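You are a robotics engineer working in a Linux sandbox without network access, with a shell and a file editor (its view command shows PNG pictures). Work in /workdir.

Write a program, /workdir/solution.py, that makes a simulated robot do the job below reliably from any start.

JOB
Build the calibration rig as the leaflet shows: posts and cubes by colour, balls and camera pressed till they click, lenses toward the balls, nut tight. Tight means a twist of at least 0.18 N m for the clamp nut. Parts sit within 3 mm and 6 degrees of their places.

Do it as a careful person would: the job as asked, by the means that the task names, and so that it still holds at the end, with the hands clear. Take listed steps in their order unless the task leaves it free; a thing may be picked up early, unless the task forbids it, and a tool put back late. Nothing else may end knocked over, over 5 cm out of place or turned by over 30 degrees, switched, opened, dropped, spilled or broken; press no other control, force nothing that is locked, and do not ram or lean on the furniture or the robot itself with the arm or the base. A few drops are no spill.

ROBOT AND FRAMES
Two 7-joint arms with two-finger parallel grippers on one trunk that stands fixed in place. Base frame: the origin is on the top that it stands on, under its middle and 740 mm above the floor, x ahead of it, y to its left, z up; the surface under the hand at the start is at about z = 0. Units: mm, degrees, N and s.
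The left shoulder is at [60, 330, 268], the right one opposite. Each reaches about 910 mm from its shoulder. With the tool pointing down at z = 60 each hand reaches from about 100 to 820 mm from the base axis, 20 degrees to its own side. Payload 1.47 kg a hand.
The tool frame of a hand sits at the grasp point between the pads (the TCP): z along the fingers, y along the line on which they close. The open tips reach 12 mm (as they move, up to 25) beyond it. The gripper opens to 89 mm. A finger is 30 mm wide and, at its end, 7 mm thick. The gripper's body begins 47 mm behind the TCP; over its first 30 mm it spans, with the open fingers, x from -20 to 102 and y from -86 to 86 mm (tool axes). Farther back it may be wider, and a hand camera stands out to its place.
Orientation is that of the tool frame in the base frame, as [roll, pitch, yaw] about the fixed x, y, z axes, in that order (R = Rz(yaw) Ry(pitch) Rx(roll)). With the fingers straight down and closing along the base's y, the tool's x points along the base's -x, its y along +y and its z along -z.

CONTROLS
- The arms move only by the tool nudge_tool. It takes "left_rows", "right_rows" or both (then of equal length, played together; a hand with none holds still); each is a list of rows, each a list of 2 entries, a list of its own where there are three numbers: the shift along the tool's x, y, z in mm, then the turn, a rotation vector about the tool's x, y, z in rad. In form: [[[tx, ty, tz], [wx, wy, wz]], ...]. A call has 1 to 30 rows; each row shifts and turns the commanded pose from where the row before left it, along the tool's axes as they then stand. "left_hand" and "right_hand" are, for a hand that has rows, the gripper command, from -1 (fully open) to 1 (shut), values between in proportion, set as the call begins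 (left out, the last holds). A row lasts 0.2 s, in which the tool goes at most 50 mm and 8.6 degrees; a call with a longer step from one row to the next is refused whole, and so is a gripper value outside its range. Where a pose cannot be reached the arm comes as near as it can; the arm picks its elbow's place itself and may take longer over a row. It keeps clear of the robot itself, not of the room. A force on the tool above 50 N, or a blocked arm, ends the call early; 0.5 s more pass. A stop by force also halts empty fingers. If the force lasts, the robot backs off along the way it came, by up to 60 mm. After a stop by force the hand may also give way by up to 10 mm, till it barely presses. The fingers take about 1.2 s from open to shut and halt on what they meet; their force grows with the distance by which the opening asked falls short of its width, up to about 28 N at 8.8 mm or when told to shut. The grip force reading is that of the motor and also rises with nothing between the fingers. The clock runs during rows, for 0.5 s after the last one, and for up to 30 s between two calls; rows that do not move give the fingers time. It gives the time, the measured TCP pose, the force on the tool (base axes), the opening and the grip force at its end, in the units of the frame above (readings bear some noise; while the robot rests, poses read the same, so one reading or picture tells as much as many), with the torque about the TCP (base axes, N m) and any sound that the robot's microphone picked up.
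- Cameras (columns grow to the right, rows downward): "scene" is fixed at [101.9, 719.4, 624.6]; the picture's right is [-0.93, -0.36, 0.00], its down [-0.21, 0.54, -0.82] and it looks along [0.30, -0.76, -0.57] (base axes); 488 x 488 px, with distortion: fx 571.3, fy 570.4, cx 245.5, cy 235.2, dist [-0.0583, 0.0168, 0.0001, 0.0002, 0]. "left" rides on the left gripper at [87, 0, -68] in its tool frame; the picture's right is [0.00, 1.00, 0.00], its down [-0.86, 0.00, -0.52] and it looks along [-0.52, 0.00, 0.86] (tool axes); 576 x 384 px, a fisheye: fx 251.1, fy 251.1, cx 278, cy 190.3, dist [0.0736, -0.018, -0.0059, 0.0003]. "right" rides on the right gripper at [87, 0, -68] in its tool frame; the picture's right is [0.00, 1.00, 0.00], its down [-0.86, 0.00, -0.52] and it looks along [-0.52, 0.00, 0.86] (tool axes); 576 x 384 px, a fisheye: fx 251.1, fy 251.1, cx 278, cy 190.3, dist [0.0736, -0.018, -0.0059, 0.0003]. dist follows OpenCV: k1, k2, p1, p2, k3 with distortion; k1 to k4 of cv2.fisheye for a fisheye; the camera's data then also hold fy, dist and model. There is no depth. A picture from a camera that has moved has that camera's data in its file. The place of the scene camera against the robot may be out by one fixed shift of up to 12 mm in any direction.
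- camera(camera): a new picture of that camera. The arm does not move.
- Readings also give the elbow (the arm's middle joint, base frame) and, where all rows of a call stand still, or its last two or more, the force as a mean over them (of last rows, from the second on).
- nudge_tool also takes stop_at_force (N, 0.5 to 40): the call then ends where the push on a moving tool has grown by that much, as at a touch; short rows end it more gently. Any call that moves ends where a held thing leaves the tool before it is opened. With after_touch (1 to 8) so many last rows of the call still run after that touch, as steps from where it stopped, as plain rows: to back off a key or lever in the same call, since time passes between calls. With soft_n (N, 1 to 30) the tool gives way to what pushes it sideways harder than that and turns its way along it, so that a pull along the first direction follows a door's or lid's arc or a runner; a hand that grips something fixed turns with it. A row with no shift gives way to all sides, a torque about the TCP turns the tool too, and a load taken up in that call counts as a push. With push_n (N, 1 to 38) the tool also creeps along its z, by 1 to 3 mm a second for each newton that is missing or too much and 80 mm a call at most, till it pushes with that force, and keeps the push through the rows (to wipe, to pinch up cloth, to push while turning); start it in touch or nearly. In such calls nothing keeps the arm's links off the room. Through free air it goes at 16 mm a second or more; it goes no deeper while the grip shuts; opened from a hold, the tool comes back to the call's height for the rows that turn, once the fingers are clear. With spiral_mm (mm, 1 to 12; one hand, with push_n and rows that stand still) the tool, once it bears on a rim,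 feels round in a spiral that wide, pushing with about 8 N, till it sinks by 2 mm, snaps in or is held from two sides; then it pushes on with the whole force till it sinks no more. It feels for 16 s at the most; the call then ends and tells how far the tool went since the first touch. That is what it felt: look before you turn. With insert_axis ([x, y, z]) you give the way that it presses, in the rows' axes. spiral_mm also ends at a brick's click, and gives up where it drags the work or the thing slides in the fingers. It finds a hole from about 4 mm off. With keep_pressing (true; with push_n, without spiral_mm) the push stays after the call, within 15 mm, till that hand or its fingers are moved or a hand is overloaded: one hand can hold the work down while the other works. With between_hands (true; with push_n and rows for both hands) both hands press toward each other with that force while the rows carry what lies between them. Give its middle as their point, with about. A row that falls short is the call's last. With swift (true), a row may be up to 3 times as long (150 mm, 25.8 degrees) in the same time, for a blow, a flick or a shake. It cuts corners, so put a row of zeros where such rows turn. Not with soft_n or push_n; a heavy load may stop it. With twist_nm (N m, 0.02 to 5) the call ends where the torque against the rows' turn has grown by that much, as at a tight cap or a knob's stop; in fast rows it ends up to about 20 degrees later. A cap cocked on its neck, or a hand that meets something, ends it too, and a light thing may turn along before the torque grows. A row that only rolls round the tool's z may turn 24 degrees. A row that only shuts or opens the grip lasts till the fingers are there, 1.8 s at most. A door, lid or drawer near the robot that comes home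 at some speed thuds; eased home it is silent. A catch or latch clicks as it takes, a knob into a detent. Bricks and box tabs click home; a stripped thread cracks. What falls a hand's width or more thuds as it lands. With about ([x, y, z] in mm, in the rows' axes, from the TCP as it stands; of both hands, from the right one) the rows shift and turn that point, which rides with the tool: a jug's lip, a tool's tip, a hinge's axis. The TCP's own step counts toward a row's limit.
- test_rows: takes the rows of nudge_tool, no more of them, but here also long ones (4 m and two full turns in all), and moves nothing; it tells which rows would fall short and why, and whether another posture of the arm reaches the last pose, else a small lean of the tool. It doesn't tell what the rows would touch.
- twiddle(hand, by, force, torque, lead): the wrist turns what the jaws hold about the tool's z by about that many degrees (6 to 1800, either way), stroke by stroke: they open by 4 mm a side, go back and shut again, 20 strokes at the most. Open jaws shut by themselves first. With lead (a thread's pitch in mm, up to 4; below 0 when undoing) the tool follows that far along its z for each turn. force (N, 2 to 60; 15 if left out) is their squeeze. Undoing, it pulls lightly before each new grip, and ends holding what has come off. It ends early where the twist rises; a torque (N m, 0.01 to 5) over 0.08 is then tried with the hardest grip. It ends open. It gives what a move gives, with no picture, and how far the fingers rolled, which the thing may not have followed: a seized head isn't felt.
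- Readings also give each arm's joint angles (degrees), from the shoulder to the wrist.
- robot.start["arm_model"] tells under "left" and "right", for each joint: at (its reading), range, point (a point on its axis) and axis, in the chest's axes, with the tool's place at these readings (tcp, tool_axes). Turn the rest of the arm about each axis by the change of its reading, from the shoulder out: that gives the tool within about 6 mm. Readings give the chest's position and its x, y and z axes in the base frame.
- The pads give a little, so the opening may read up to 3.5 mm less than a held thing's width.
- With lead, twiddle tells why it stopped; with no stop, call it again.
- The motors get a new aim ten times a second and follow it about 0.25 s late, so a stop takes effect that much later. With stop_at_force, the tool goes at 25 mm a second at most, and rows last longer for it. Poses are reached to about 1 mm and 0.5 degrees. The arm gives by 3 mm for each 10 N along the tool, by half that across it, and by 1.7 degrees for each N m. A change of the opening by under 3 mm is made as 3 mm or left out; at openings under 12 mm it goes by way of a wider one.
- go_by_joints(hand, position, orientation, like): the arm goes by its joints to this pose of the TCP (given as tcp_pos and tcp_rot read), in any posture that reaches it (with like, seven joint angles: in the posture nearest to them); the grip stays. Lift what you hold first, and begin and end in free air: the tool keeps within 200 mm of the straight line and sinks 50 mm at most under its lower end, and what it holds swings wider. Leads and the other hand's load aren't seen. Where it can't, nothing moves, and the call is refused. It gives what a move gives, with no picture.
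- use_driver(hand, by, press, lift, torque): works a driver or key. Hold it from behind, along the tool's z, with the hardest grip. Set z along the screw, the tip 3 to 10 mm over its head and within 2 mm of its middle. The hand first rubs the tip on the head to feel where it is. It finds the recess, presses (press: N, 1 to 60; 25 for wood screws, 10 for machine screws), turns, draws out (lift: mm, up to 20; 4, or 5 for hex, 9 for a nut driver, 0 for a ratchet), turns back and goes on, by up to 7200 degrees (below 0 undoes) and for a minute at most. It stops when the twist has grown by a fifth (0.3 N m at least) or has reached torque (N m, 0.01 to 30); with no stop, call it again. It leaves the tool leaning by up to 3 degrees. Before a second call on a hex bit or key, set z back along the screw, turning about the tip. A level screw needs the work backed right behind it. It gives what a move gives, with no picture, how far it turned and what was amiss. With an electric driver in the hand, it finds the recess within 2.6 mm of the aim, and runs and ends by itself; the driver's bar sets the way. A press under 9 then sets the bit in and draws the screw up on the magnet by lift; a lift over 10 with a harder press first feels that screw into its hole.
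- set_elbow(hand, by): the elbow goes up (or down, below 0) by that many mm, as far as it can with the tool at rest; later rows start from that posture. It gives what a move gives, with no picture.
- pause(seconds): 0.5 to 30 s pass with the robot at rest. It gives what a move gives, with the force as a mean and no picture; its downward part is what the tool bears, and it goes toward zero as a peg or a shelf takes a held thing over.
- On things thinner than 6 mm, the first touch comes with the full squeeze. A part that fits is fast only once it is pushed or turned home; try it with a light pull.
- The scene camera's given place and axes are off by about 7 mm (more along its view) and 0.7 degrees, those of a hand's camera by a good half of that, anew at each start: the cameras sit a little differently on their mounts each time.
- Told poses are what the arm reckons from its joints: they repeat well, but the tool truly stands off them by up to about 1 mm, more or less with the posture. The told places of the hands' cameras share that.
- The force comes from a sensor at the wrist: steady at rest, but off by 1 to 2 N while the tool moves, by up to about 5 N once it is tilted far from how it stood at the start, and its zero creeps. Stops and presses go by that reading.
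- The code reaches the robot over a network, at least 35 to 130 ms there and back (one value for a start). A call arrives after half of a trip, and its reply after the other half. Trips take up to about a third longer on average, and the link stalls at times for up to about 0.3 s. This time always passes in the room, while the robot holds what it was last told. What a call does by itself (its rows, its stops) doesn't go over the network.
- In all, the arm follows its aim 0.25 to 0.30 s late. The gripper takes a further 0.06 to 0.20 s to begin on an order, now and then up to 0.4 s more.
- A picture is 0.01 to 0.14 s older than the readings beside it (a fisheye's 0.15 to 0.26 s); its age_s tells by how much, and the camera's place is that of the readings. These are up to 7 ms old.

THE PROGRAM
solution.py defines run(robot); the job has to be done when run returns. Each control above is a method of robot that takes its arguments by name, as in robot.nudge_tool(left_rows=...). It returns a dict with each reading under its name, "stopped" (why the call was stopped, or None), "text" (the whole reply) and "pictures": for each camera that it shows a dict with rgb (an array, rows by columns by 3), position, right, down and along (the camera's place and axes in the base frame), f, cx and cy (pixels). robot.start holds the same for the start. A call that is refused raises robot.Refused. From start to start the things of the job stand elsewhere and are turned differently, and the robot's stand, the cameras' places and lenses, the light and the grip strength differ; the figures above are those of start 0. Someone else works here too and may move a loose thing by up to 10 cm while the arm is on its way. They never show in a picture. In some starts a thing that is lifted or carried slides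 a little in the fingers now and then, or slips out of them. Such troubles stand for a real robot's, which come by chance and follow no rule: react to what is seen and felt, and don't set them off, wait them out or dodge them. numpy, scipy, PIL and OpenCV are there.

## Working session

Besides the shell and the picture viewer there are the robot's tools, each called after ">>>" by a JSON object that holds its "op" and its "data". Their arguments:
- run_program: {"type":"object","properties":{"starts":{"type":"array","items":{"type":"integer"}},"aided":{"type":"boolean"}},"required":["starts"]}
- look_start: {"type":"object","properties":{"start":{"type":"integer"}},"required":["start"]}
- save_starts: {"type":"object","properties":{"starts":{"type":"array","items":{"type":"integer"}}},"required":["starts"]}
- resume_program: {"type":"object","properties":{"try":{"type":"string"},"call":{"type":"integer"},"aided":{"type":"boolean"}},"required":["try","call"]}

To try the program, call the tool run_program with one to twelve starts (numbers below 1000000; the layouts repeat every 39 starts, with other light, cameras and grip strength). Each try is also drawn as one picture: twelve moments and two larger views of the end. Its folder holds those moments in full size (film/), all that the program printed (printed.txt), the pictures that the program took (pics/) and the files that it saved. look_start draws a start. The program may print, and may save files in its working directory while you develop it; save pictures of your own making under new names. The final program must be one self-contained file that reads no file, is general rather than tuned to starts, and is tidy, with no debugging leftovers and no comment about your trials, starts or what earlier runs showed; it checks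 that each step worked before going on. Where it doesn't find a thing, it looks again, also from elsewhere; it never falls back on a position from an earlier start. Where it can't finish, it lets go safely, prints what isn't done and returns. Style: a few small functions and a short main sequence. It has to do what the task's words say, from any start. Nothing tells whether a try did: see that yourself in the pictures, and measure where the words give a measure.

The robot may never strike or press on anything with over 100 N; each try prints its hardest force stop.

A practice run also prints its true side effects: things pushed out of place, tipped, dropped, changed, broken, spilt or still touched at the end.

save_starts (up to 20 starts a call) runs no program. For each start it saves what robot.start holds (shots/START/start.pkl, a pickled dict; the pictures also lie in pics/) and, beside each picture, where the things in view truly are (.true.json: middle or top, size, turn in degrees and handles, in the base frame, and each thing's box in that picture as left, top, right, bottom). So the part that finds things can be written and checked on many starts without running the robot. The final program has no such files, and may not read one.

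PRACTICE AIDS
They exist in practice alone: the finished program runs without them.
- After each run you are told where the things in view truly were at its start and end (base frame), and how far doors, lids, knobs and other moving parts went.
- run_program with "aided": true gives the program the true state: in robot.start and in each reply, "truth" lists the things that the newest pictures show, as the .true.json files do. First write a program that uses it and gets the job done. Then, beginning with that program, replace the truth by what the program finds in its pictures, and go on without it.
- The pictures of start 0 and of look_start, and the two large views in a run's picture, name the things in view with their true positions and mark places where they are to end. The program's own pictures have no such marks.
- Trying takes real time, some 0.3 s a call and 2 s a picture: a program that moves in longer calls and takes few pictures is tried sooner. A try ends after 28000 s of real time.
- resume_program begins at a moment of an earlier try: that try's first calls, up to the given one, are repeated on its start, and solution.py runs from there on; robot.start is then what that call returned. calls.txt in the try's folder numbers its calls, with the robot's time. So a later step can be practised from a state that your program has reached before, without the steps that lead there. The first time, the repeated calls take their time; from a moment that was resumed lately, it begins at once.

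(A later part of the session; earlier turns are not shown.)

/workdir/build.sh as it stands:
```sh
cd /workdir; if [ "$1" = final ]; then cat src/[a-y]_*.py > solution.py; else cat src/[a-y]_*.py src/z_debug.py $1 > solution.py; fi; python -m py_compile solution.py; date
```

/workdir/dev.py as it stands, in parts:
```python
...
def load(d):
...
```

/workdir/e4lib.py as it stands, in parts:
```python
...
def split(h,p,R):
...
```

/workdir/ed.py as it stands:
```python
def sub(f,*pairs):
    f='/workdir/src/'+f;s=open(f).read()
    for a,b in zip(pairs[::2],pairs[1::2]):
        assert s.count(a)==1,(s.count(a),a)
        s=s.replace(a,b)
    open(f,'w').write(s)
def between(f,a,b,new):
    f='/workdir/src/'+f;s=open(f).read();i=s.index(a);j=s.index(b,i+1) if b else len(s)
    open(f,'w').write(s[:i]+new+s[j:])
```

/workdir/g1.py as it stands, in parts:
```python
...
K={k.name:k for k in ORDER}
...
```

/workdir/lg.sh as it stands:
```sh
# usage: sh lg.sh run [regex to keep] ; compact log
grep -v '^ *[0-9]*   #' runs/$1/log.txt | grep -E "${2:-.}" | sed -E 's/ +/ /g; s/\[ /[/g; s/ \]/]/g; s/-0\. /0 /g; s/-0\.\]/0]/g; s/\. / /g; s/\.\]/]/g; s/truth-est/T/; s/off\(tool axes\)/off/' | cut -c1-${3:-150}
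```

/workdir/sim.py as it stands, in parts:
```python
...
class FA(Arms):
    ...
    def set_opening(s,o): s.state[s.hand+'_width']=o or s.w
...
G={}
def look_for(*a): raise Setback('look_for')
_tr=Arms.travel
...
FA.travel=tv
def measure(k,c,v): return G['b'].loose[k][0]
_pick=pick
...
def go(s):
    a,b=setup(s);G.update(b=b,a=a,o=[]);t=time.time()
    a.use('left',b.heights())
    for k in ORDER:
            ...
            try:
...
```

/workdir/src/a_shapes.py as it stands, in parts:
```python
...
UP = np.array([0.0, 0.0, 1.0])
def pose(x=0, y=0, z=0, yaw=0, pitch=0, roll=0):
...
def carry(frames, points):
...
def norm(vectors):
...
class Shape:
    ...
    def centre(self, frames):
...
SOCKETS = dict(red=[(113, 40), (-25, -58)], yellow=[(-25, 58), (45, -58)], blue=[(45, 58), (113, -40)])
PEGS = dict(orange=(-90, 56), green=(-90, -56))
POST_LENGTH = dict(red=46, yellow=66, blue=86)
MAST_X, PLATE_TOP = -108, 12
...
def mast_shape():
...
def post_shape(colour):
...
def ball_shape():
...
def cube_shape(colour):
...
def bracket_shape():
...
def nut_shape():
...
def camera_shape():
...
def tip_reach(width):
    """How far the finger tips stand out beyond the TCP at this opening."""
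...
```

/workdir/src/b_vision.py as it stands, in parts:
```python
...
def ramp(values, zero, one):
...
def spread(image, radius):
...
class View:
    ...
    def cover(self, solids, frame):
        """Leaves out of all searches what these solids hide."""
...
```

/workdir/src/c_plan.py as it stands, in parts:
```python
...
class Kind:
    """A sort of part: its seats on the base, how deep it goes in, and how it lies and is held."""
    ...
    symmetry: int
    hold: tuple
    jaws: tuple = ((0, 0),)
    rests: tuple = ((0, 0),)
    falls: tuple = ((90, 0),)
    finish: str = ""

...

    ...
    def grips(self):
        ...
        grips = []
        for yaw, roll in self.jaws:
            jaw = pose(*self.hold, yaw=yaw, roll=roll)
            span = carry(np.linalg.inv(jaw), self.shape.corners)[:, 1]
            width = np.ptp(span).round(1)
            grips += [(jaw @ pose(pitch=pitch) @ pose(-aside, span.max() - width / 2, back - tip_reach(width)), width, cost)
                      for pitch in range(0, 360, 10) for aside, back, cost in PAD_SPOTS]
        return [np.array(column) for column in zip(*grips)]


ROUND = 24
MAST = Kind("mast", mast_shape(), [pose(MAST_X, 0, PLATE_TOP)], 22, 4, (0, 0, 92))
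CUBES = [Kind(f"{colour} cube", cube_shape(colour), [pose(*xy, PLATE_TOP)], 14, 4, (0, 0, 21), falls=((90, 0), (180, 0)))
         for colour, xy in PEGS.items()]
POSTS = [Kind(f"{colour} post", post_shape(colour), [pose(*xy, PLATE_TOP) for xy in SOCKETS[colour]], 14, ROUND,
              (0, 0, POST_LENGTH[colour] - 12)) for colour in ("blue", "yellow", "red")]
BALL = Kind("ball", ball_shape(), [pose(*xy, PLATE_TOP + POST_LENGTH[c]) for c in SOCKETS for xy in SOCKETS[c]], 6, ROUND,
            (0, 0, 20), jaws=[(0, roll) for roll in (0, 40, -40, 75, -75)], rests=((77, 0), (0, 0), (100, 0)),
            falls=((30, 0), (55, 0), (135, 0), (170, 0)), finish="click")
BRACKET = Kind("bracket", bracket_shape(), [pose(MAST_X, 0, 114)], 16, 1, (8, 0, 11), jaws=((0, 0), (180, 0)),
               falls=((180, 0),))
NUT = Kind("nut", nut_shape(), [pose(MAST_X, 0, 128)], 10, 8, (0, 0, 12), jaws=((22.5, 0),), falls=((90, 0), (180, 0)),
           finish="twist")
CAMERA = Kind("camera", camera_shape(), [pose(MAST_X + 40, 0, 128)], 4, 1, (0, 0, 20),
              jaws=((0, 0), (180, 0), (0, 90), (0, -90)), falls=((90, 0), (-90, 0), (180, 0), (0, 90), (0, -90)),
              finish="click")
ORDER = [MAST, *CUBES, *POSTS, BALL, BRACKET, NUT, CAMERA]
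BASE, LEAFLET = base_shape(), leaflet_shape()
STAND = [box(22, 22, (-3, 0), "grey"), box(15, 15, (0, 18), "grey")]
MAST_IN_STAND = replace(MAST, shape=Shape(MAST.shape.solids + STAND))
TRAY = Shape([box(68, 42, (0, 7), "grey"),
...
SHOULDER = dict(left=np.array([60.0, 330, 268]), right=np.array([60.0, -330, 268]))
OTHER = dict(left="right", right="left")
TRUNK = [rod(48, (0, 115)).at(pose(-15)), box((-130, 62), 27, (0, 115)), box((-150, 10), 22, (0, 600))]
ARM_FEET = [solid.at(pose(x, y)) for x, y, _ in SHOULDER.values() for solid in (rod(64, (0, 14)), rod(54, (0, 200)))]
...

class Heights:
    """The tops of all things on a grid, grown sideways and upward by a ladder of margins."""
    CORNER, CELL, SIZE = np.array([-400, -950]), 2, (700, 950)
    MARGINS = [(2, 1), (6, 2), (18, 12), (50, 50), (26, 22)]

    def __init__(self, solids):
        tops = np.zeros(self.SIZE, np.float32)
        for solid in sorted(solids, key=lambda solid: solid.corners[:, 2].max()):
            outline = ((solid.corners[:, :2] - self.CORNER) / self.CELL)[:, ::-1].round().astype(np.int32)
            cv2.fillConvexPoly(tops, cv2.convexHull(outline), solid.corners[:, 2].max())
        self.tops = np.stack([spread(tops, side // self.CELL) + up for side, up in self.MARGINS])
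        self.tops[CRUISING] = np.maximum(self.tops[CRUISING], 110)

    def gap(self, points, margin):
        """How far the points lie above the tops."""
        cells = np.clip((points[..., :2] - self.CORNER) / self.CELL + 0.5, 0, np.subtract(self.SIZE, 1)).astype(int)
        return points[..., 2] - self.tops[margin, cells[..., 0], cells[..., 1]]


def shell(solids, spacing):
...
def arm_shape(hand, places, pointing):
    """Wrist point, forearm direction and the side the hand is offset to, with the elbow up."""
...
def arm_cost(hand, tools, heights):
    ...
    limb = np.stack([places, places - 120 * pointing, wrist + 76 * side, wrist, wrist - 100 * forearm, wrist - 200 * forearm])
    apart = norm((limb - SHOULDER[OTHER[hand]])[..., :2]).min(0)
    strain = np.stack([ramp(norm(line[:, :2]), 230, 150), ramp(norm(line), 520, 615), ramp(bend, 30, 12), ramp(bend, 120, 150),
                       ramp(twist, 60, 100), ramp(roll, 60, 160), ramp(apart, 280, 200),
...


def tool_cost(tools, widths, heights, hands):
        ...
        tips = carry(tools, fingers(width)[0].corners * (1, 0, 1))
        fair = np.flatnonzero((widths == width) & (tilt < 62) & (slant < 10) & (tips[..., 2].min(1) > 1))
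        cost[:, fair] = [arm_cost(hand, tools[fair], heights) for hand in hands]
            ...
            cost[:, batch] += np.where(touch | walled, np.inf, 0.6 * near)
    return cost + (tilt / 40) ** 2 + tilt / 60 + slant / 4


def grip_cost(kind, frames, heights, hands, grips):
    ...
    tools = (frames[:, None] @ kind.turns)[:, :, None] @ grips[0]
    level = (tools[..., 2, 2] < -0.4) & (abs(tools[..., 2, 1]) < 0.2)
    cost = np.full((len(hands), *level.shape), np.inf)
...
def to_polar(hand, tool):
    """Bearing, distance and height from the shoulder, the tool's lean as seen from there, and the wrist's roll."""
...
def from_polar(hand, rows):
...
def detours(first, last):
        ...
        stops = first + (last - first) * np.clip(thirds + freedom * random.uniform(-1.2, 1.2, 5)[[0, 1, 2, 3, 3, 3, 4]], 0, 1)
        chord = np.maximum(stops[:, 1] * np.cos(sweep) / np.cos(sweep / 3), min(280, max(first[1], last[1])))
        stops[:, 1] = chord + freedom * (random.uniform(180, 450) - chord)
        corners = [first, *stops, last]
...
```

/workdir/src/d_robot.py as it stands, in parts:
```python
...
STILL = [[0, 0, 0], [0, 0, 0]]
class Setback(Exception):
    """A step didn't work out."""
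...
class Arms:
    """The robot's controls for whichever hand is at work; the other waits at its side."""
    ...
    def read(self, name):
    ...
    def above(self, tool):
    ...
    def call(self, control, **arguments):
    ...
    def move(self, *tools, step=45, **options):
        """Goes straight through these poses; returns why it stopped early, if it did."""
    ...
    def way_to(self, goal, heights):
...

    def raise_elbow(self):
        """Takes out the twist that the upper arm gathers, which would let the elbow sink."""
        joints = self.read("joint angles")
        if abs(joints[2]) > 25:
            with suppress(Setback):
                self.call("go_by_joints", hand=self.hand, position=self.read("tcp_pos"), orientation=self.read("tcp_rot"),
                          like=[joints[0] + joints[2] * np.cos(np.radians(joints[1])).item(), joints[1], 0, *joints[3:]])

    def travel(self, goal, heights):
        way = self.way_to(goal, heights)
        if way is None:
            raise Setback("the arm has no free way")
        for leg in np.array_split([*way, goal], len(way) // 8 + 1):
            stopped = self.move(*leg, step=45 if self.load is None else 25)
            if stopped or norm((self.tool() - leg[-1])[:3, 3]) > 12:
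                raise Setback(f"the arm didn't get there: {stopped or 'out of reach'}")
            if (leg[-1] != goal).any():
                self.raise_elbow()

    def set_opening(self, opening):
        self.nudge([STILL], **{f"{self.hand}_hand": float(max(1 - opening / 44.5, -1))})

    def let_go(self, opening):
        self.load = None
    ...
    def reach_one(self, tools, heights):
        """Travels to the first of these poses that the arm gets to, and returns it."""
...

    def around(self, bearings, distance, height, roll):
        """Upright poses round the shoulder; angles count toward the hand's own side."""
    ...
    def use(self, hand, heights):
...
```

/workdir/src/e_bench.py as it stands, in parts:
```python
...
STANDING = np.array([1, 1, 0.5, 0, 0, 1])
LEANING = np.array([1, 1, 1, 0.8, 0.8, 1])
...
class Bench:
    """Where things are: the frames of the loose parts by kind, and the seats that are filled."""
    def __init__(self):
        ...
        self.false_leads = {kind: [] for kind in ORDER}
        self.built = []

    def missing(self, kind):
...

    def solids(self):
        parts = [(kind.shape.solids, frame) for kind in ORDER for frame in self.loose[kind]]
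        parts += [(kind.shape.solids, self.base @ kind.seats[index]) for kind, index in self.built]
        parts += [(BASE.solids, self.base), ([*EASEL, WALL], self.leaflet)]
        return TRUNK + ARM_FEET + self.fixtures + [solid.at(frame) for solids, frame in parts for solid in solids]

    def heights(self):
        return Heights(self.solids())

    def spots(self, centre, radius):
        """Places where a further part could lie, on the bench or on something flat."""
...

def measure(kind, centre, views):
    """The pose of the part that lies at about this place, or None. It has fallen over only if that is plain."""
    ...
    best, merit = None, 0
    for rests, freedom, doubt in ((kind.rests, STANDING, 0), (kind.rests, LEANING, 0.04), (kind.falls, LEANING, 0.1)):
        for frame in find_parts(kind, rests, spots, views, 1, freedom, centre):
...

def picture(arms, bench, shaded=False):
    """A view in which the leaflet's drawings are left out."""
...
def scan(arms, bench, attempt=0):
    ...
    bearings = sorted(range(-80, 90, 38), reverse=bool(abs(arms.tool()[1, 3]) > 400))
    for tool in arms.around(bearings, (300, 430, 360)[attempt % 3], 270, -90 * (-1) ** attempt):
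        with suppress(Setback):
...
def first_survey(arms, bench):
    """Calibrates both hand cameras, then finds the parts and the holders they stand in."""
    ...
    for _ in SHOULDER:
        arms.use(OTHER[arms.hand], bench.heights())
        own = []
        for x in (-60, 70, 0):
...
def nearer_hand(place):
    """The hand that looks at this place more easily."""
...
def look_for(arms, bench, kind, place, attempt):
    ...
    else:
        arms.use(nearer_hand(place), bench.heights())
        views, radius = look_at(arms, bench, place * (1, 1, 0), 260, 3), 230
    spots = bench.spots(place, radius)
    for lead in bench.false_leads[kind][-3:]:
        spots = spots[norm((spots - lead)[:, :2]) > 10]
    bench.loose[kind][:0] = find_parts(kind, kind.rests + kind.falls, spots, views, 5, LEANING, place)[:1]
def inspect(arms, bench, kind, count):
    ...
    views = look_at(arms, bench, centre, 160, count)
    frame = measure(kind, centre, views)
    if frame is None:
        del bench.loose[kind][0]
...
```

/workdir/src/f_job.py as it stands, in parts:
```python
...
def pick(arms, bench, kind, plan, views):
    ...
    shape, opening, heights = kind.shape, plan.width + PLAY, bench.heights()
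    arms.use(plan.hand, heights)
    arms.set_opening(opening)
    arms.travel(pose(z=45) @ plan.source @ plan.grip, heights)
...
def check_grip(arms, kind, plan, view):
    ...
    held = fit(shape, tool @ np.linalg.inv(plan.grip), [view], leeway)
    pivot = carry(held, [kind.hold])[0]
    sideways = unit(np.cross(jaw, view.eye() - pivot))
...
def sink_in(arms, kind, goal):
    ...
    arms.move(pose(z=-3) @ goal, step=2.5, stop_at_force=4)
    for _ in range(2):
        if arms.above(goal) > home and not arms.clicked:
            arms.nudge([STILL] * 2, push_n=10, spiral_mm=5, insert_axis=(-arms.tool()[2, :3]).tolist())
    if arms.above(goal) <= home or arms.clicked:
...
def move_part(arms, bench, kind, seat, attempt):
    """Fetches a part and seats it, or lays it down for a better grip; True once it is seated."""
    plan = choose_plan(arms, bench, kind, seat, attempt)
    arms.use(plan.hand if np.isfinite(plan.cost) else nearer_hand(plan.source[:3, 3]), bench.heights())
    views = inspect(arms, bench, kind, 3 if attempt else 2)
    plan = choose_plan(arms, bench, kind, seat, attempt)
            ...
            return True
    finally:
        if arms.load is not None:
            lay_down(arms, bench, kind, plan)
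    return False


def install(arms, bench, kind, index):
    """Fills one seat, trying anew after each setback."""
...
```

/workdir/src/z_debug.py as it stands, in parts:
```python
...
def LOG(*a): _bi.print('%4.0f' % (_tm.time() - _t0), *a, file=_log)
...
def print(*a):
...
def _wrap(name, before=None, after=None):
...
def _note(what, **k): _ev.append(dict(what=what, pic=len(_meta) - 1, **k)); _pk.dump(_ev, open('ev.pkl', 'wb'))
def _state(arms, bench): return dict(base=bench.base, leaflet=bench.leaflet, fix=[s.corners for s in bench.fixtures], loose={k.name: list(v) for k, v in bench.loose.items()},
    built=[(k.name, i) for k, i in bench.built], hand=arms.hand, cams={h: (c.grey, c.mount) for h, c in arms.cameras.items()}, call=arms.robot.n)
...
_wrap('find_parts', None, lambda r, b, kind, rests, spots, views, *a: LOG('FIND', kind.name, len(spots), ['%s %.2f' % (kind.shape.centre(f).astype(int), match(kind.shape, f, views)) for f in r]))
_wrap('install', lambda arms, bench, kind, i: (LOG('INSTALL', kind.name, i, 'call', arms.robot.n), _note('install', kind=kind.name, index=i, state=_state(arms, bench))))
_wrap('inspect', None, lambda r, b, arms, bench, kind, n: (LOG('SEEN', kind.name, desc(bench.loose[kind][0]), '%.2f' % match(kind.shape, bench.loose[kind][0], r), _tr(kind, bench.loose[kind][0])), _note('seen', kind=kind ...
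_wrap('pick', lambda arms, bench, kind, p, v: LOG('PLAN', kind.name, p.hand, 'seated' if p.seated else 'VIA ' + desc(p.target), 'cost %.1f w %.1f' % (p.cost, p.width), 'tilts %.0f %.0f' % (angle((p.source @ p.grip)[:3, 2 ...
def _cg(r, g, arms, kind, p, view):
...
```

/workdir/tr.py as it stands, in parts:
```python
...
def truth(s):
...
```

```bash
cd /workdir; f(){ sed -E 's/ +/ /g; s/hand out of reach, approached as far as the arm can//; s/<move_part//' | cut -c1-${1:-230}; }; for s in 0 35; do grep -B7 -m1 "PRINT yellow post: it slip" runs/019_start$s/log.txt | head -5 | f; sh lg.sh 019_start$s 'FIND|SEEN|PRINT' | grep -A6 "slipped"; done; echo; cat runs/019_start29/log.txt | f; echo; grep -B1 -E "STOP|reach," runs/019_start17/log.txt | f 330; tail -4 runs/019_start17/log.txt | f; echo; grep -E "reach,|PLAN" runs/019_start22/log.txt | tail -22 | head -8 | f 260
```

```text
 431 #305 move<pick r t543 [448.4, -237.6, 59.7] [-180.0, -0.2, -41.9] F [-0.1, 0.2, 0.3] w 27.7 J [9, 4, 4, 144, -1, 32, 56] 
 431 #306 move<settle<pick r t544 [448.5, -237.8, 59.9] [-179.7, 0.2, -41.4] F [0.0, 0.0, 0.0] w 27.7 J [9, 4, 4, 144, 0, 32, 55] 
 432 #307 set_opening<pick r t545 [448.4, -237.8, 59.8] [-179.7, 0.2, -41.4] F [0.0, 0.0, -0.1] w 11.9 J [9, 4, 4, 144, 0, 32, 55] 
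 433 #308 move<pick r t547 [448.3, -237.8, 85.1] [-179.7, 0.2, -41.4] F [0.0, 0.1, -0.4] w 11.9 J [9, 1, 4, 143, 0, 36, 54] 
 436 #309 move<travel<reach_one<deliver r t550 [380.4, -145.7, 170.1] [179.9, 0.1, 14.2] F [-0.1, 0.0, 0.1] w 0.0 J [21, -15, 8, 142, 3, 53, 14] STOP stopped in row 14 (right hand): the held thing left the tool; the commanded pose
 438 PRINT yellow post: it slipped out of the fingers
 452 FIND yellow post 8287 ['[283 55 39] 0.60', '[384 -193 7] 0.47', '[383 -216 38] 0.40', '[386 -227 54] 0.37', '[384 -220 4] 0.15']
 470 FIND yellow post 52 ['[292 50 47] 0.57']
 470 FIND yellow post 52 ['[292 48 45] 0.50']
 470 FIND yellow post 52 ['[284 65 16] 0.08']
 470 SEEN yellow post [293.2 50.4 10.6] [-7.6 0 0] 0.61 T [-0.2 -0.4 1.4] yaw -58.0 tilt 0
 471 PRINT yellow post: no grip reaches it
 390 #279 move<settle<pick r t504 [341.9, -288.7, 60.5] [179.9, 0.1, -38.9] F [-0.6, 0.4, -0.4] w 27.5 J [-12, -17, 23, 165, 13, 31, 38] 
 390 #280 move<settle<pick r t505 [343.3, -288.2, 60.6] [-179.6, 0.3, -39.4] F [-0.8, 0.3, -0.3] w 27.5 J [-12, -17, 23, 165, 14, 31, 38] 
 391 #281 set_opening<pick r t506 [343.2, -288.3, 60.5] [-179.6, 0.3, -39.4] F [-0.8, 0.3, -0.2] w 11.9 J [-12, -17, 23, 165, 14, 31, 38] 
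 392 #282 move<pick r t507 [342.9, -288.2, 86.1] [-179.6, 0.2, -39.4] F [-0.5, 0.0, -0.5] w 11.9 J [-11, -23, 22, 164, 14, 38, 37] 
 394 #283 move<travel<reach_one<deliver r t509 [331.5, -248.8, 169.3] [-179.9, -0.2, -31.5] F [-0.3, 0.3, -0.5] w 0.0 J [-5, -37, 21, 157, 14, 58, 36] STOP stopped in row 6 (right hand): the held thing left the tool; the commanded
 396 PRINT yellow post: it slipped out of the fingers
 409 FIND yellow post 7716 ['[394 -291 37] 0.47', '[378 -258 11] 0.38', '[383 -272 20] 0.31', '[407 -281 49] 0.22', '[260 -94 3] 0.20']
 429 FIND yellow post 52 ['[398 -288 37] 0.55']
 429 FIND yellow post 52 ['[398 -288 36] 0.52']
 429 FIND yellow post 52 ['[387 -289 22] 0.17']
 429 SEEN yellow post [399 -288.4 1.9] [1.2 0 0] 0.56 T [-1 0.4 1.1] yaw -90.0 tilt 0
 430 PRINT yellow post: no grip reaches it

 4 #1 move<travel<reach_one<use r t4 [488.4, -501.5, 236.2] [179.9, 0.4, -152.8] F [0.2, -0.4, -0.5] w 88.8 J [-74, 103, 134, 110, -88, 135, -176] right : row 9 (row 9: joint 7 at its end (1 is at the shoulder); short by 11.0 mm a
 5 #2 move<travel<reach_one<use r t6 [488.6, -501.3, 235.9] [179.9, 0.0, -152.8] F [0.1, -0.3, 0.1] w 88.8 J [-74, 103, 134, 110, -88, 135, -176] right : row 2 (row 2: joint 7 at its end (1 is at the shoulder); short by 24.0 mm an
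 6 #3 move<travel<reach_one<use r t6 [488.6, -501.2, 235.9] [179.9, 0.0, -152.8] F [0.0, -0.3, 0.0] w 88.8 J [-74, 103, 134, 110, -88, 135, -176] right : row 2 (row 2: joint 7 at its end (1 is at the shoulder); short by 16.0 mm an
 6 PRINT Not done (the arm has no free way): mast, orange cube, green cube, blue post, yellow post, red post, ball, bracket, nut, camera
 6 #4 move<_run_code r t7 [488.2, -501.1, 259.8] [179.9, -0.1, -152.8] F [0.1, -0.3, 0.1] w 88.8 J [-72, 99, 135, 107, -86, 136, -175] 

 47 #38 PIC 5 look_at<first_survey
 48 #39 move<travel<reach_one<look_at r t74 [355.3, 71.1, 212.1] [175.6, 17.4, 91.7] F [1.7, 0.3, 1.7] w 88.9 J [44, 16, 17, 98, -18, 79, -25] STOP stopped in row 6 (left hand): the force on the tool passed its limit at 52 N (the readings right : row 5 (row 5: the arm would meet the other arm; short by 6.0 mm and 2.0 degrees) / 
 49 #40 move<travel<reach_one<look_at r t74 [356.8, 68.3, 211.3] [175.6, 16.4, 87.8] F [-4.9, 11.4, -0.1] w 88.9 J [44, 16, 17, 99, -16, 79, -23] right : row 2 (row 2: the arm would meet the other arm; short by 3.0 mm and 1.0 degrees) / stops so far: 1, the hardest at 52 N
 50 #41 move<travel<reach_one<look_at r t76 [359.2, 56.8, 216.6] [171.7, 17.2, 79.1] F [0.1, -1.5, 2.3] w 88.9 J [44, 15, 16, 100, -18, 80, -14] STOP stopped in row 5 (left hand): the force on the tool passed its limit at 57 N (the readings right : row 4 (row 4: the arm would meet the other arm; short by 7.0 mm and 3.0 degrees) 
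 50 PRINT Not done (the arm has no free way): mast, orange cube, green cube, blue post, yellow post, red post, ball, bracket, nut, camera
 50 #42 move<_run_code r t77 [357.3, 58.4, 226.7] [173.1, 16.0, 78.6] F [0.8, 1.9, -2.4] w 88.5 J [44, 14, 16, 99, -16, 81, -15] right : row 1 (row 1: the arm would meet the other arm; short by 30.0 mm and 0.0 degrees) / stops so far: 2, the hardest at 57 N
 49 #40 move<travel<reach_one<look_at r t74 [356.8, 68.3, 211.3] [175.6, 16.4, 87.8] F [-4.9, 11.4, -0.1] w 88.9 J [44, 16, 17, 99, -16, 79, -23] right : row 2 (row 2: the arm would meet the other arm; short by 3.0 mm and 1.0 degr
 50 #41 move<travel<reach_one<look_at r t76 [359.2, 56.8, 216.6] [171.7, 17.2, 79.1] F [0.1, -1.5, 2.3] w 88.9 J [44, 15, 16, 100, -18, 80, -14] STOP stopped in row 5 (left hand): the force on the tool passed its limit at 57 N (th
 50 PRINT Not done (the arm has no free way): mast, orange cube, green cube, blue post, yellow post, red post, ball, bracket, nut, camera
 50 #42 move<_run_code r t77 [357.3, 58.4, 226.7] [173.1, 16.0, 78.6] F [0.8, 1.9, -2.4] w 88.5 J [44, 14, 16, 99, -16, 81, -15] right : row 1 (row 1: the arm would meet the other arm; short by 30.0 mm and 0.0 degrees) / stops so 

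 769 PLAN ball right VIA [314.5 75. 7.5] [130. 70.2 -48.3] cost 14.1 w 30.2 tilts 39 40 hold [ 8. 3. 17.7]
 775 #591 move<travel<pick r t944 [14.4, -252.9, 214.1] [-175.7, 38.4, 125.3] F [-0.4, 0.2, 0.4] w 45.6 J [125, -43, -5, 156, -1, 105, -1] right : row 15 (row 15: the arm would meet the robot's body; short by 17.0 mm and 0.0 degrees)
 795 PLAN ball right VIA [314.5 75. 7.5] [130. 70.2 -48.3] cost 14.4 w 30.2 tilts 39 40 hold [ 8. 3. 17.7]
 802 #606 move<travel<pick r t975 [13.9, -251.5, 179.3] [-175.8, 39.3, 126.6] F [-0.3, 0.3, 0.3] w 45.6 J [114, -39, 6, 160, 2, 98, -8] right : row 16 (row 16: the arm would meet the robot's body; short by 22.0 mm and 0.0 degrees)
 822 PLAN ball right VIA [314.5 75. 7.5] [130. 70.2 -48.3] cost 14.9 w 30.2 tilts 39 40 hold [ 8. 3. 17.7]
 829 #622 move<travel<pick r t1006 [13.7, -250.8, 179.1] [-175.0, 38.9, 127.3] F [-0.4, 0.1, 0.3] w 45.6 J [115, -39, 4, 160, 2, 98, -8] right : row 16 (row 16: the arm would meet the robot's body; short by 22.0 mm and 0.0 degrees)
 850 PLAN ball right VIA [281.2 88.8 7.5] [-95. 70.2 -48.3] cost 16.4 w 30.2 tilts 38 40 hold [11.5 3. 21.2]
 859 #637 move<travel<pick r t1037 [14.7, -253.5, 216.9] [-174.3, 37.6, 128.1] F [0.0, 0.1, 0.1] w 45.6 J [114, -44, 4, 156, 2, 106, -10] right : row 15 (row 15: the arm would meet the robot's body; short by 17.0 mm and 0.0 degrees)
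```

View /workdir/runs/019_start17/film.png

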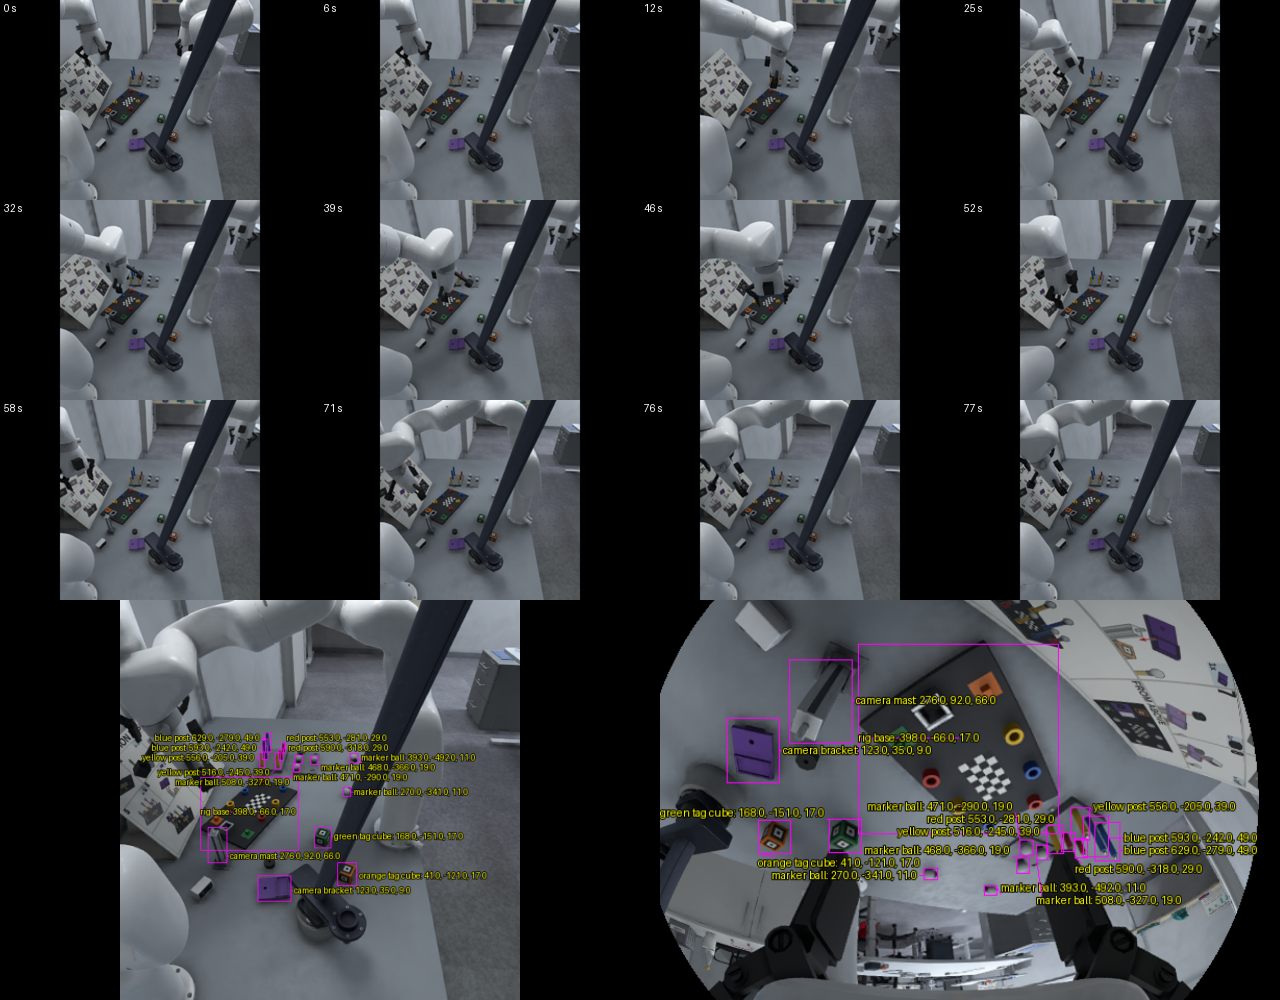

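```bash
cd /workdir; sh lg.sh 019_start4 'SEEN|GRIP|INSERT|PLAN' | grep orange; sh lg.sh 019_start8 'FIND|SEEN|PRINT' | grep nut | cut -c1-130; cat > h3.py <<'E'
from g1 import *
from tr import truth
NM={'camera mast':'mast','orange tag cube':'orange cube','green tag cube':'green cube','marker ball':'ball','camera bracket':'bracket','clamp nut':'nut','stereo camera':'camera'}
for d in sorted(glob.glob('runs/'+sys.argv[1]+'*')):
    try: st=pickle.load(open(d+'/ev.pkl','rb'))[0]['state']
    except Exception: continue
    s=int(d.split('start')[1]);o=[]
    for t in truth(s%39):
        k=K.get(NM.get(t['name'],t['name']))
        if k:
            e=min([norm((k.shape.centre(f)-t['centre'])[:2]) for f in st['loose'][k.name]]+[999])
            if e>6+2*(k is BALL): o.append('%s %s %.0f'%(k.name,t['centre'][:2],e))
    print(d,len(st['fix']),o)
E
python h3.py 01[89]; grep -h "INSERT [bc]a" runs/019*/log.txt | sed -E 's/.*INSERT ([a-z]+).*dz ([-0-9.]+) F.*, ([-0-9.]+)\](.*)/\1 \3\4/; s/ball //; s/ click//' | tr '\n' ' '
```

```text
 177 SEEN orange cube [190.2 285.5 17.1] [-30.2 90 -103.1] 0.60 T [-0.2 0.3 -0.1] yaw -107.0 tilt 0
 177 PLAN orange cube left seated cost 7.8 w 34.6 tilts 40 50 hold [0 0 18.4]
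 202 GRIP orange cube foot [-0.3 -0.4 -0.1] rot [0 0.1 -0.1] 0.52->0.67 T [0 0.3 -0.1] yaw 169.0 tilt 90
 250 INSERT orange cube False off [15.1 -2.5 -3.9] dz 14.0 F [-0.5, -2.6, 8.6] 
 285 SEEN orange cube [205 299.6 0.1] [44.6 0 0] 0.55 T [0 -0.6 -0.2] yaw 134.0 tilt 0
 285 PLAN orange cube left seated cost 2.5 w 34.6 tilts 20 20 hold [0 0 11.4]
 309 GRIP orange cube foot [-0.1 -0.4 -0.4] rot [-0.3 -0.1 0] 0.58->0.67 T [-0.3 -0.4 0] yaw 90.0 tilt 0
 343 INSERT orange cube True off [-1 -0.5 0.7] dz -0.3 F [0.0, -3.6, 6.3] 
 115 FIND nut 36501 ['[322 412 8] 0.76', '[201 370 9] 0.09', '[277 16 6] 0.05']
1005 FIND nut 52 ['[322 413 8] 0.71']
1005 FIND nut 52 ['[323 412 7] 0.69']
1005 FIND nut 52 ['[322 412 11] 0.35']
1005 SEEN nut [323.2 412.9 -0.1] [8.1 0 0] 0.70 
1010 PRINT nut: it has moved
1023 FIND nut 52 []
1023 FIND nut 52 []
1023 FIND nut 52 []
1023 PRINT nut: it isn't where it was seen
1038 FIND nut 6663 ['[363 471 7] 0.70', '[415 419 14] 0.40', '[369 218 13] 0.30', '[339 213 15] 0.15', '[366 186 29] 0.12']
1054 FIND nut 52 ['[363 471 8] 0.77']
1054 FIND nut 52 ['[362 471 8] 0.74']
1054 FIND nut 52 ['[362 472 12] 0.40']
1054 SEEN nut [363.4 471.6 -0.1] [10.1 0 0] 0.75 
runs/018_start18 6 []
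runs/018_start4 6 []
runs/018_start8 6 []
runs/019_start0 6 []
runs/019_start22 6 []
runs/019_start3 6 []
runs/019_start35 6 ['ball [278.0, -340.0] 50']
runs/019_start4 6 []
runs/019_start8 6 []
4.8 11.7 7.2 10.3 10.7 11.7 6.6 10.2 9.0 6.6 camera 27.8 8.2 13.0 13.2 7.3 12.2 9.2 camera 27.0 13.7 12.3 6.9 12.7 2.1 8.4 camera 18.6 
```

```bash
cd /workdir; python - <<'E'
from ed import *
sub('c_plan.py','    hold: tuple\n','    holds: list\n',
'''        for yaw, roll in self.jaws:
            jaw = pose(*self.hold, yaw=yaw, roll=roll)
''','''        for hold, (yaw, roll) in product(self.holds, self.jaws):
            jaw, extra = pose(*hold, yaw=yaw, roll=roll), 2 * (hold != self.holds[0])
''','''back - tip_reach(width)), width, cost)
                      for pitch''','''back - tip_reach(width)),
                       width, cost + extra) for pitch''')
between('c_plan.py','ROUND = 24','BASE, LEAFLET =','''ROUND = 24
TOPPLED = tuple((pitch, 0) for pitch in (90, 76, 104, 60, 120, 42, 138, 22, 158))
MAST = Kind("mast", mast_shape(), [pose(MAST_X, 0, PLATE_TOP)], 22, 4, [(0, 0, z) for z in (92, 55, 18)], falls=TOPPLED[:3])
CUBES = [Kind(f"{colour} cube", cube_shape(colour), [pose(*xy, PLATE_TOP)], 14, 4, [(0, 0, 21), (0, 0, 13)])
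         for colour, xy in PEGS.items()]
POSTS = [Kind(f"{colour} post", post_shape(colour), [pose(*xy, PLATE_TOP) for xy in SOCKETS[colour]], 14, ROUND,
              [(0, 0, z) for z in (length - 12, length / 2, 8)], falls=TOPPLED) for colour, length in POST_LENGTH.items()]
BALL = Kind("ball", ball_shape(), [pose(*xy, PLATE_TOP + POST_LENGTH[c]) for c in SOCKETS for xy in SOCKETS[c]], 6, ROUND,
            [(0, 0, 20)], jaws=[(0, roll) for roll in (0, 40, -40, 75, -75)], rests=((77, 0), (0, 0), (100, 0)),
            falls=((30, 0), (55, 0), (135, 0), (170, 0)), finish="click")
BRACKET = Kind("bracket", bracket_shape(), [pose(MAST_X, 0, 114)], 16, 1, [(8, 0, 11), (45, 0, 12)], jaws=((0, 0), (180, 0)),
               falls=((180, 0), (70, 0), (-70, 0)))
NUT = Kind("nut", nut_shape(), [pose(MAST_X, 0, 128)], 10, 8, [(0, 0, 12)], jaws=((22.5, 0),), falls=((67.5, 90), (180, 0)),
           finish="twist")
CAMERA = Kind("camera", camera_shape(), [pose(MAST_X + 40, 0, 128)], 4, 1, [(0, 0, 20)],
              jaws=((0, 0), (180, 0), (0, 90), (0, -90)), falls=((90, 0), (-90, 0), (180, 0), (0, 90), (0, -90)),
              finish="click")
STEPS = [[MAST], CUBES, POSTS, [BALL], [BRACKET], [NUT], [CAMERA]]
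ORDER = sum(STEPS, [])
''')
sub('a_shapes.py','POST_LENGTH = dict(red=46, yellow=66, blue=86)','POST_LENGTH = dict(blue=86, yellow=66, red=46)')
sub('c_plan.py','falls: tuple = ((90, 0),)','falls: tuple = ((90, 0), (180, 0))')
between('c_plan.py','class Heights','    def gap(','''class Heights:
    """The tops of all things on a grid, grown sideways and upward by a ladder of margins; and where the hands wait."""
    CORNER, CELL, SIZE = np.array([-400, -950]), 2, (700, 950)
    MARGINS = [(2, 1), (6, 2), (18, 12), (50, 50)]

    def __init__(self, things, parked):
        tops = self.draw(things + TRUNK + ARM_FEET)
        ladder = [spread(tops, side // self.CELL) + up for side, up in self.MARGINS]
        cruising = np.maximum(spread(self.draw(things), 26 // self.CELL) + 22, ladder[1] + 1).clip(60)
        self.tops, self.parked = np.stack([*ladder, cruising]), parked

    def draw(self, solids):
        tops = np.zeros(self.SIZE, np.float32)
        for solid in sorted(solids, key=lambda solid: solid.corners[:, 2].max()):
            outline = ((solid.corners[:, :2] - self.CORNER) / self.CELL)[:, ::-1].round().astype(np.int32)
            cv2.fillConvexPoly(tops, cv2.convexHull(outline), solid.corners[:, 2].max())
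        return tops

''')
sub('c_plan.py','''    apart = norm((limb - SHOULDER[OTHER[hand]])[..., :2]).min(0)
''','''    other_arm = np.linspace(SHOULDER[OTHER[hand]], heights.parked[OTHER[hand]], 3)[:, None, None]
    apart = norm((limb - other_arm)[..., :2]).min((0, 1))
''','(slant < 10)','(slant < 35)','abs(tools[..., 2, 1]) < 0.2)','abs(tools[..., 2, 1]) < (0.17 if kind.symmetry == ROUND else 0.6))','tilt / 60 + slant / 4','tilt / 60 + slant ** 0.5 * ramp(slant, 0, 12)')
between('d_robot.py','    def raise_elbow','    def set_opening','''    def raise_elbow(self):
        """Takes out the twist that the upper arm gathers, which would let the elbow sink."""
        _, lean, twist, elbow, forearm, bend, _ = self.read("joint angles")
        tool, side = self.tool(), -np.sign(SHOULDER[self.hand][1])
        x, y, _ = arm_shape(self.hand, tool[None, :3, 3], tool[None, :3, 2])[0][0] - SHOULDER[self.hand]
        bearing, roll = (side * np.degrees([np.arctan2(y, x), to_polar(self.hand, tool)[6]])).tolist()
        if abs(twist) > 25:
            with suppress(Setback):
                self.call("go_by_joints", hand=self.hand, position=self.read("tcp_pos"), orientation=self.read("tcp_rot"),
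                          like=[bearing, lean * (abs(twist) < 60), 0, elbow, forearm * (abs(twist) < 60), bend, roll])

    def travel(self, goal, heights):
        way = self.way_to(goal, heights)
        if way is None:
            raise Setback("the arm has no free way")
        for leg in np.array_split([*way, goal], len(way) // 8 + 1):
            stopped = self.move(*leg, step=45 if self.load is None else 25)
            if not stopped and norm((self.tool() - goal)[:2, 3]) > 12:
                self.raise_elbow()
            if stopped or norm((self.tool() - leg[-1])[:3, 3]) > 12:
                raise Setback(f"the arm didn't get there: {stopped or 'out of reach'}")

''')
between('d_robot.py','    def around(',None,'''    def around(self, places, height, roll):
        """Upright poses at these bearings and distances from the shoulder; angles count toward the hand's own side."""
        side = np.radians(np.sign(SHOULDER[self.hand][1]))
        return from_polar(self.hand, np.array([(side * bearing, far, height, 0, 0, -1, side * roll) for bearing, far in places]))
''')
sub('e_bench.py','''        self.built = []
''','''        self.built, self.upset, self.parked = [], set(), dict(SHOULDER)
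''','''        parts = [(kind.shape.solids, frame) for kind in ORDER for frame in self.loose[kind]]
        parts += [(kind.shape.solids, self.base @ kind.seats[index]) for kind, index in self.built]
''','''        parts = [(kind.shape.solids, frame) for kind in ORDER for frame in self.frames(kind)]
''','''    def solids(self):''','''    def frames(self, kind):
        return self.loose[kind] + [self.base @ kind.seats[index] for other, index in self.built if other is kind]

    def solids(self):''','return TRUNK + ARM_FEET + self.fixtures','return self.fixtures','Heights(self.solids())','Heights(self.solids(), self.parked)',
'''def picture(''','''def change_to(arms, bench, hand):
    """Sets this hand to work; the other goes as far out to its side as it can."""
    if hand != arms.hand:
        places = product((80, 100, 120, 60, 40, 20, 0, -20, -40), (430, 340, 260))
        tools = arms.around(sorted(places, key=lambda place: -place[1] * np.sin(np.radians(place[0] + 5))), 290, 0)
        bench.parked[arms.hand] = arms.reach_one(tools, bench.heights())[:3, 3]
        arms.hand = hand


def picture(''','arms.around(bearings, (300, 430, 360)[attempt % 3], 270,','arms.around(product(bearings, [(300, 430, 360)[attempt % 3]]), 270,',
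'''        arms.use(OTHER[arms.hand], bench.heights())
        own''','''        change_to(arms, bench, OTHER[arms.hand])
        own''','arms.use(OTHER[arms.hand], bench.heights())','change_to(arms, bench, OTHER[arms.hand])','arms.use(nearer_hand(place), bench.heights())','change_to(arms, bench, nearer_hand(place))',
'''    spots = bench.spots(place, radius)
''','''    spots = bench.spots(place, radius)
    leave_out(kind, bench.frames(kind), views)
''','''def look_for(''','''def leave_out(kind, frames, views):
    """Keeps the parts at these frames from being taken for another of their kind."""
    for view, frame in product(views, frames):
        view.cover(kind.shape.solids, frame)


def look_for(''','''    frame = measure(kind, centre, views)
    if frame is None:''','''    frame = measure(kind, centre, views, kind in bench.upset)
    if frame is None or any(norm(kind.shape.centre(frame - other)) < 10 for other in bench.frames(kind)[1:]):''',
'def measure(kind, centre, views):','def measure(kind, centre, views, upset):',
'''    for rests, freedom, doubt in ((kind.rests, STANDING, 0), (kind.rests, LEANING, 0.04), (kind.falls, LEANING, 0.1)):''',
'''    for rests, freedom, doubt in [(kind.rests, STANDING, 0), (kind.rests, LEANING, 0.04)] + [(kind.falls, LEANING, 0.1)] * upset:''')
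sub('f_job.py','    arms.use(plan.hand, heights)\n','    change_to(arms, bench, plan.hand)\n','pivot = carry(held, [kind.hold])[0]','pivot = min(carry(held, kind.holds), key=lambda hold: norm(hold - carry(tool, [12 * UP])[0]))',
'arms.use(plan.hand if np.isfinite(plan.cost) else nearer_hand(plan.source[:3, 3]), bench.heights())','change_to(arms, bench, plan.hand if np.isfinite(plan.cost) else nearer_hand(plan.source[:3, 3]))',
'3 if attempt else 2','3 if kind in bench.upset else 2',
'''    for _ in range(2):
        if arms.above(goal) > home and not arms.clicked:
''','''    for highest in (np.inf, kind.depth - 2):
        if home < arms.above(goal) < highest and not arms.clicked:
''','''    finally:
        if arms.load is not None:
''','''    finally:
        if arms.load is not None:
            bench.upset |= {kind} if plan.seated else set()
''')
between('f_job.py','def install(',None,'''def install(arms, bench, kind, index, attempts):
    """Tries to fill one seat, anew after each setback."""
    lost_at = None
    for attempt in attempts:
        place, lost_at = lost_at, None
        try:
            if place is not None or not bench.loose[kind]:
                look_for(arms, bench, kind, place, attempt)
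            if bench.loose[kind] and move_part(arms, bench, kind, kind.seats[index], attempt):
                return bench.built.append((kind, index))
        except Lost as lost:
            print(f"{kind.name}: {lost}")
            bench.upset.add(kind)
            lost_at = lost.place
        except Setback as setback:
            print(f"{kind.name}: {setback}")


def build_step(arms, bench, kinds):
    """Fills all seats of one step of the leaflet; those that give trouble are taken up again after the others."""
    for attempts in (range(5), range(5, 10), range(10, 15)):
        for kind in kinds:
            for index in bench.missing(kind):
                install(arms, bench, kind, index, attempts)
    if any(bench.missing(kind) for kind in kinds):
        raise Setback("a part didn't go in")


def run(robot):
    arms, bench = Arms(robot), Bench()
    try:
        first_survey(arms, bench)
        for kinds in STEPS:
            build_step(arms, bench, kinds)
        print("Done: the rig is built.")
    except Setback as setback:
        print(f"Not done ({setback}):", ", ".join(kind.name for kind in ORDER if bench.missing(kind)))
    arms.move(pose(z=max(260 - arms.tool()[2, 3], 0)) @ arms.tool())
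''')
sub('z_debug.py',"[kind.hold])[0]","kind.holds)[0]")
s=open('sim.py').read()
s=s.replace("a.use('left',b.heights())","change_to(a,b,'left');change_to(a,b,'right');G['o'].append(str([p[:2].astype(int).tolist() for p in b.parked.values()]))").replace('def measure(k,c,v)','def measure(k,*a)');open('sim.py','w').write(s)
E
export OMP_NUM_THREADS=1; python sim.py 22 8 & python sim.py 35 17; wait
```

```text
Traceback (most recent call last):
  File "/workdir/sim.py", line 69, in <module>
    for s in sys.argv[1:]: go(int(s))
                           ~~^^^^^^^^
  File "/workdir/sim.py", line 63, in go
    if i<n: install(a,b,k,i)
            ~~~~~~~^^^^^^^^^
TypeError: install() missing 1 required positional argument: 'attempts'
Traceback (most recent call last):
  File "/workdir/sim.py", line 69, in <module>
    for s in sys.argv[1:]: go(int(s))
                           ~~^^^^^^^^
  File "/workdir/sim.py", line 63, in go
    if i<n: install(a,b,k,i)
            ~~~~~~~^^^^^^^^^
TypeError: install() missing 1 required positional argument: 'attempts'
```

```bash
cd /workdir; sed -i 's/install(a,b,k,i)/install(a,b,k,i,range(8))/' sim.py; sed -i 's/lambda arms, bench, kind, i: (LOG/lambda arms, bench, kind, i, att: (LOG/' src/z_debug.py
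cat >> src/z_debug.py <<'E'
_wrap('look_for', lambda arms, bench, *a: (len(_meta), _state(arms, bench)), lambda r, b, arms, bench, kind, place, att: _note('look_for', kind=kind.name, first=b[0], place=place, state=b[1], frame=(bench.loose[kind] + [None])[0]))
_wrap('measure', None, lambda r, b, kind, centre, views, upset: _note('measure', kind=kind.name, centre=centre, n=len(views), upset=upset, frame=r))
E
cat > drop.py <<'E'
_rnd = np.random.default_rng()
def _arm_drop(r, b, arms, bench, kind, plan, views):
    key = (kind.name, len(bench.missing(kind)))
    if key not in _G and _rnd.random() < (0.5 if kind is BALL or kind in POSTS else 0.75): _G['drop'] = int(_rnd.integers(2, 16))
    _G[key] = 1
_wrap('pick', None, _arm_drop)
_wrap('insert', lambda *a: _G.pop('drop', 0))
_nudge = Arms.nudge
def _dropping(s, rows, **k):
    if s.load is None: _G.pop('drop', 0)
    if 'drop' in _G and not k:
        n = _G.pop('drop')
        if n <= len(rows):
            _nudge(s, rows[:n]); LOG('DROP at', s.tool()[:3, 3]); s.set_opening(s.read('width') + 8); s.set_opening(0)
            rows = rows[n:] or [STILL]
        else: _G['drop'] = n - len(rows)
    return _nudge(s, rows, **k)
Arms.nudge = _dropping
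def build_step(arms, bench, kinds):
    for attempts in (range(5), range(5, 8)):
        for kind in kinds:
            for index in bench.missing(kind):
                below = [o for o, i in bench.built if norm((o.seats[i] - kind.seats[index])[:2, 3]) < 1]
                if kind in (BALL, BRACKET) and not below or kind in (NUT, CAMERA) and bench.missing(ORDER[ORDER.index(kind) - 1]): continue
                install(arms, bench, kind, index, attempts)
    if kinds == [CAMERA] and any(bench.missing(k) for k in ORDER): raise Setback('test')
E
export OMP_NUM_THREADS=1; python sim.py 22 8 & python sim.py 35 17; wait; sh build.sh drop.py
```

```text
35 33s [[134, 753], [134, -753]]; !orange cube: the arm has no free way+++++++; ball[ 139 -191]r via11
22 33s [[134, 753], [134, -753]]; ball[  41 -197]r via10; ball[  18 -253]r via15; strain7r[ 155 -127  195]
17 32s [[304, 241], [134, -753]]; ball[ 268 -336]r via9
8 42s [[134, 753], [134, -753]]; ball[127 190]l via10; ball[ 0 95]l via11; ball[160  89]l 8; ball[219 157]r via9; ball[160 150]l 7
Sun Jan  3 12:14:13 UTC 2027
```

```bash
cd /workdir; cat > h4.py <<'E'
import sim,traceback
from sim import *
import builtins
_r=sim.route;cnt=[0]
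def r(hand,start,goal,H,P):
    w=_r(hand,start,goal,H,P)
    if w is None:
        cnt[0]+=1
        g=[H.gap(carry(T,P),1) for T in (start,goal)]
        builtins.print([x.name for x in traceback.extract_stack()[-6:-2]],hand,to_polar(hand,start),to_polar(hand,goal),goal[:3,3],[(x.min().round(),P[x.argmin()]) for x in g])
        if cnt[0]>3: raise SystemExit
    return w
sim.route=r;go(int(sys.argv[1]))
E
OMP_NUM_THREADS=1 python h4.py 35
```

```text
['move_part', 'pick', 'pick', 'tv'] left [ -1.7 174.5 168.8  -0.2   0.2  -1.    0.4] [ -1.4 133.1  75.7  -0.5  -0.   -0.9  -0. ] [ 80.3 198.5  75.7] [(np.float64(141.0), array([ 15. , -32.5,  22.5])), (np.float64(23.0), array([ 15. , -25.5,  10.5]))]
['pick', 'pick', 'tv', 'travel'] left [ -1.7 174.5 168.8  -0.2   0.2  -1.    0.4] [ -1.4 133.1  75.7  -0.5  -0.   -0.9  -0. ] [ 80.3 198.5  75.7] [(np.float64(141.0), array([ 15. , -32.5,  22.5])), (np.float64(23.0), array([ 15. , -25.5,  10.5]))]
['move_part', 'pick', 'pick', 'tv'] left [ -1.7 174.5 168.8  -0.2   0.2  -1.    0.4] [ -1.4 135.1  79.2  -0.5  -0.   -0.9  -0. ] [ 80.7 196.5  79.2] [(np.float64(141.0), array([ 15. , -32.5,  22.5])), (np.float64(50.0), array([ 15. , -32.5,  22.5]))]
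['pick', 'pick', 'tv', 'travel'] left [ -1.7 174.5 168.8  -0.2   0.2  -1.    0.4] [ -1.4 135.1  79.2  -0.5  -0.   -0.9  -0. ] [ 80.7 196.5  79.2] [(np.float64(141.0), array([ 15. , -32.5,  22.5])), (np.float64(50.0), array([ 15. , -32.5,  22.5]))]
```

```bash
cd /workdir; python - <<'E'
from ed import *
sub('c_plan.py','min(280, max(first[1], last[1])))','np.minimum(stops[:, 1], 280))','random.uniform(180, 450)','random.choice([first[1], last[1], 220, 300, 370, 440])')
E
export OMP_NUM_THREADS=1; python h4.py 35 & python h4.py 12; wait; sh build.sh drop.py
```

```text
35 24s [[134, 753], [134, -753]]; ball[ 139 -191]r via11
['move_part', 'inspect', 'look_at', 'reach_one'] right [  1.4 230.   90.4  -0.3   0.   -1.    0.1] [  1.4 227.   90.4   0.   -0.3  -1.   -1.2] [  89.3 -104.8   90.4] [(np.float64(37.0), array([ 15. , -12. ,  24.9])), (np.float64(37.0), array([ 15. , -12. ,  24.9]))]
['move_part', 'inspect', 'look_at', 'reach_one'] right [  1.4 230.   90.4  -0.3   0.   -1.    0.1] [  1.4 227.7  90.4  -0.   -0.3  -1.   -1. ] [  89.3 -104.2   90.4] [(np.float64(37.0), array([ 15. , -12. ,  24.9])), (np.float64(37.0), array([ 15. , -12. ,  24.9]))]
12 26s [[134, 753], [134, -753]]; ball[  91 -104]r via9
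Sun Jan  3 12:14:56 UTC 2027
```

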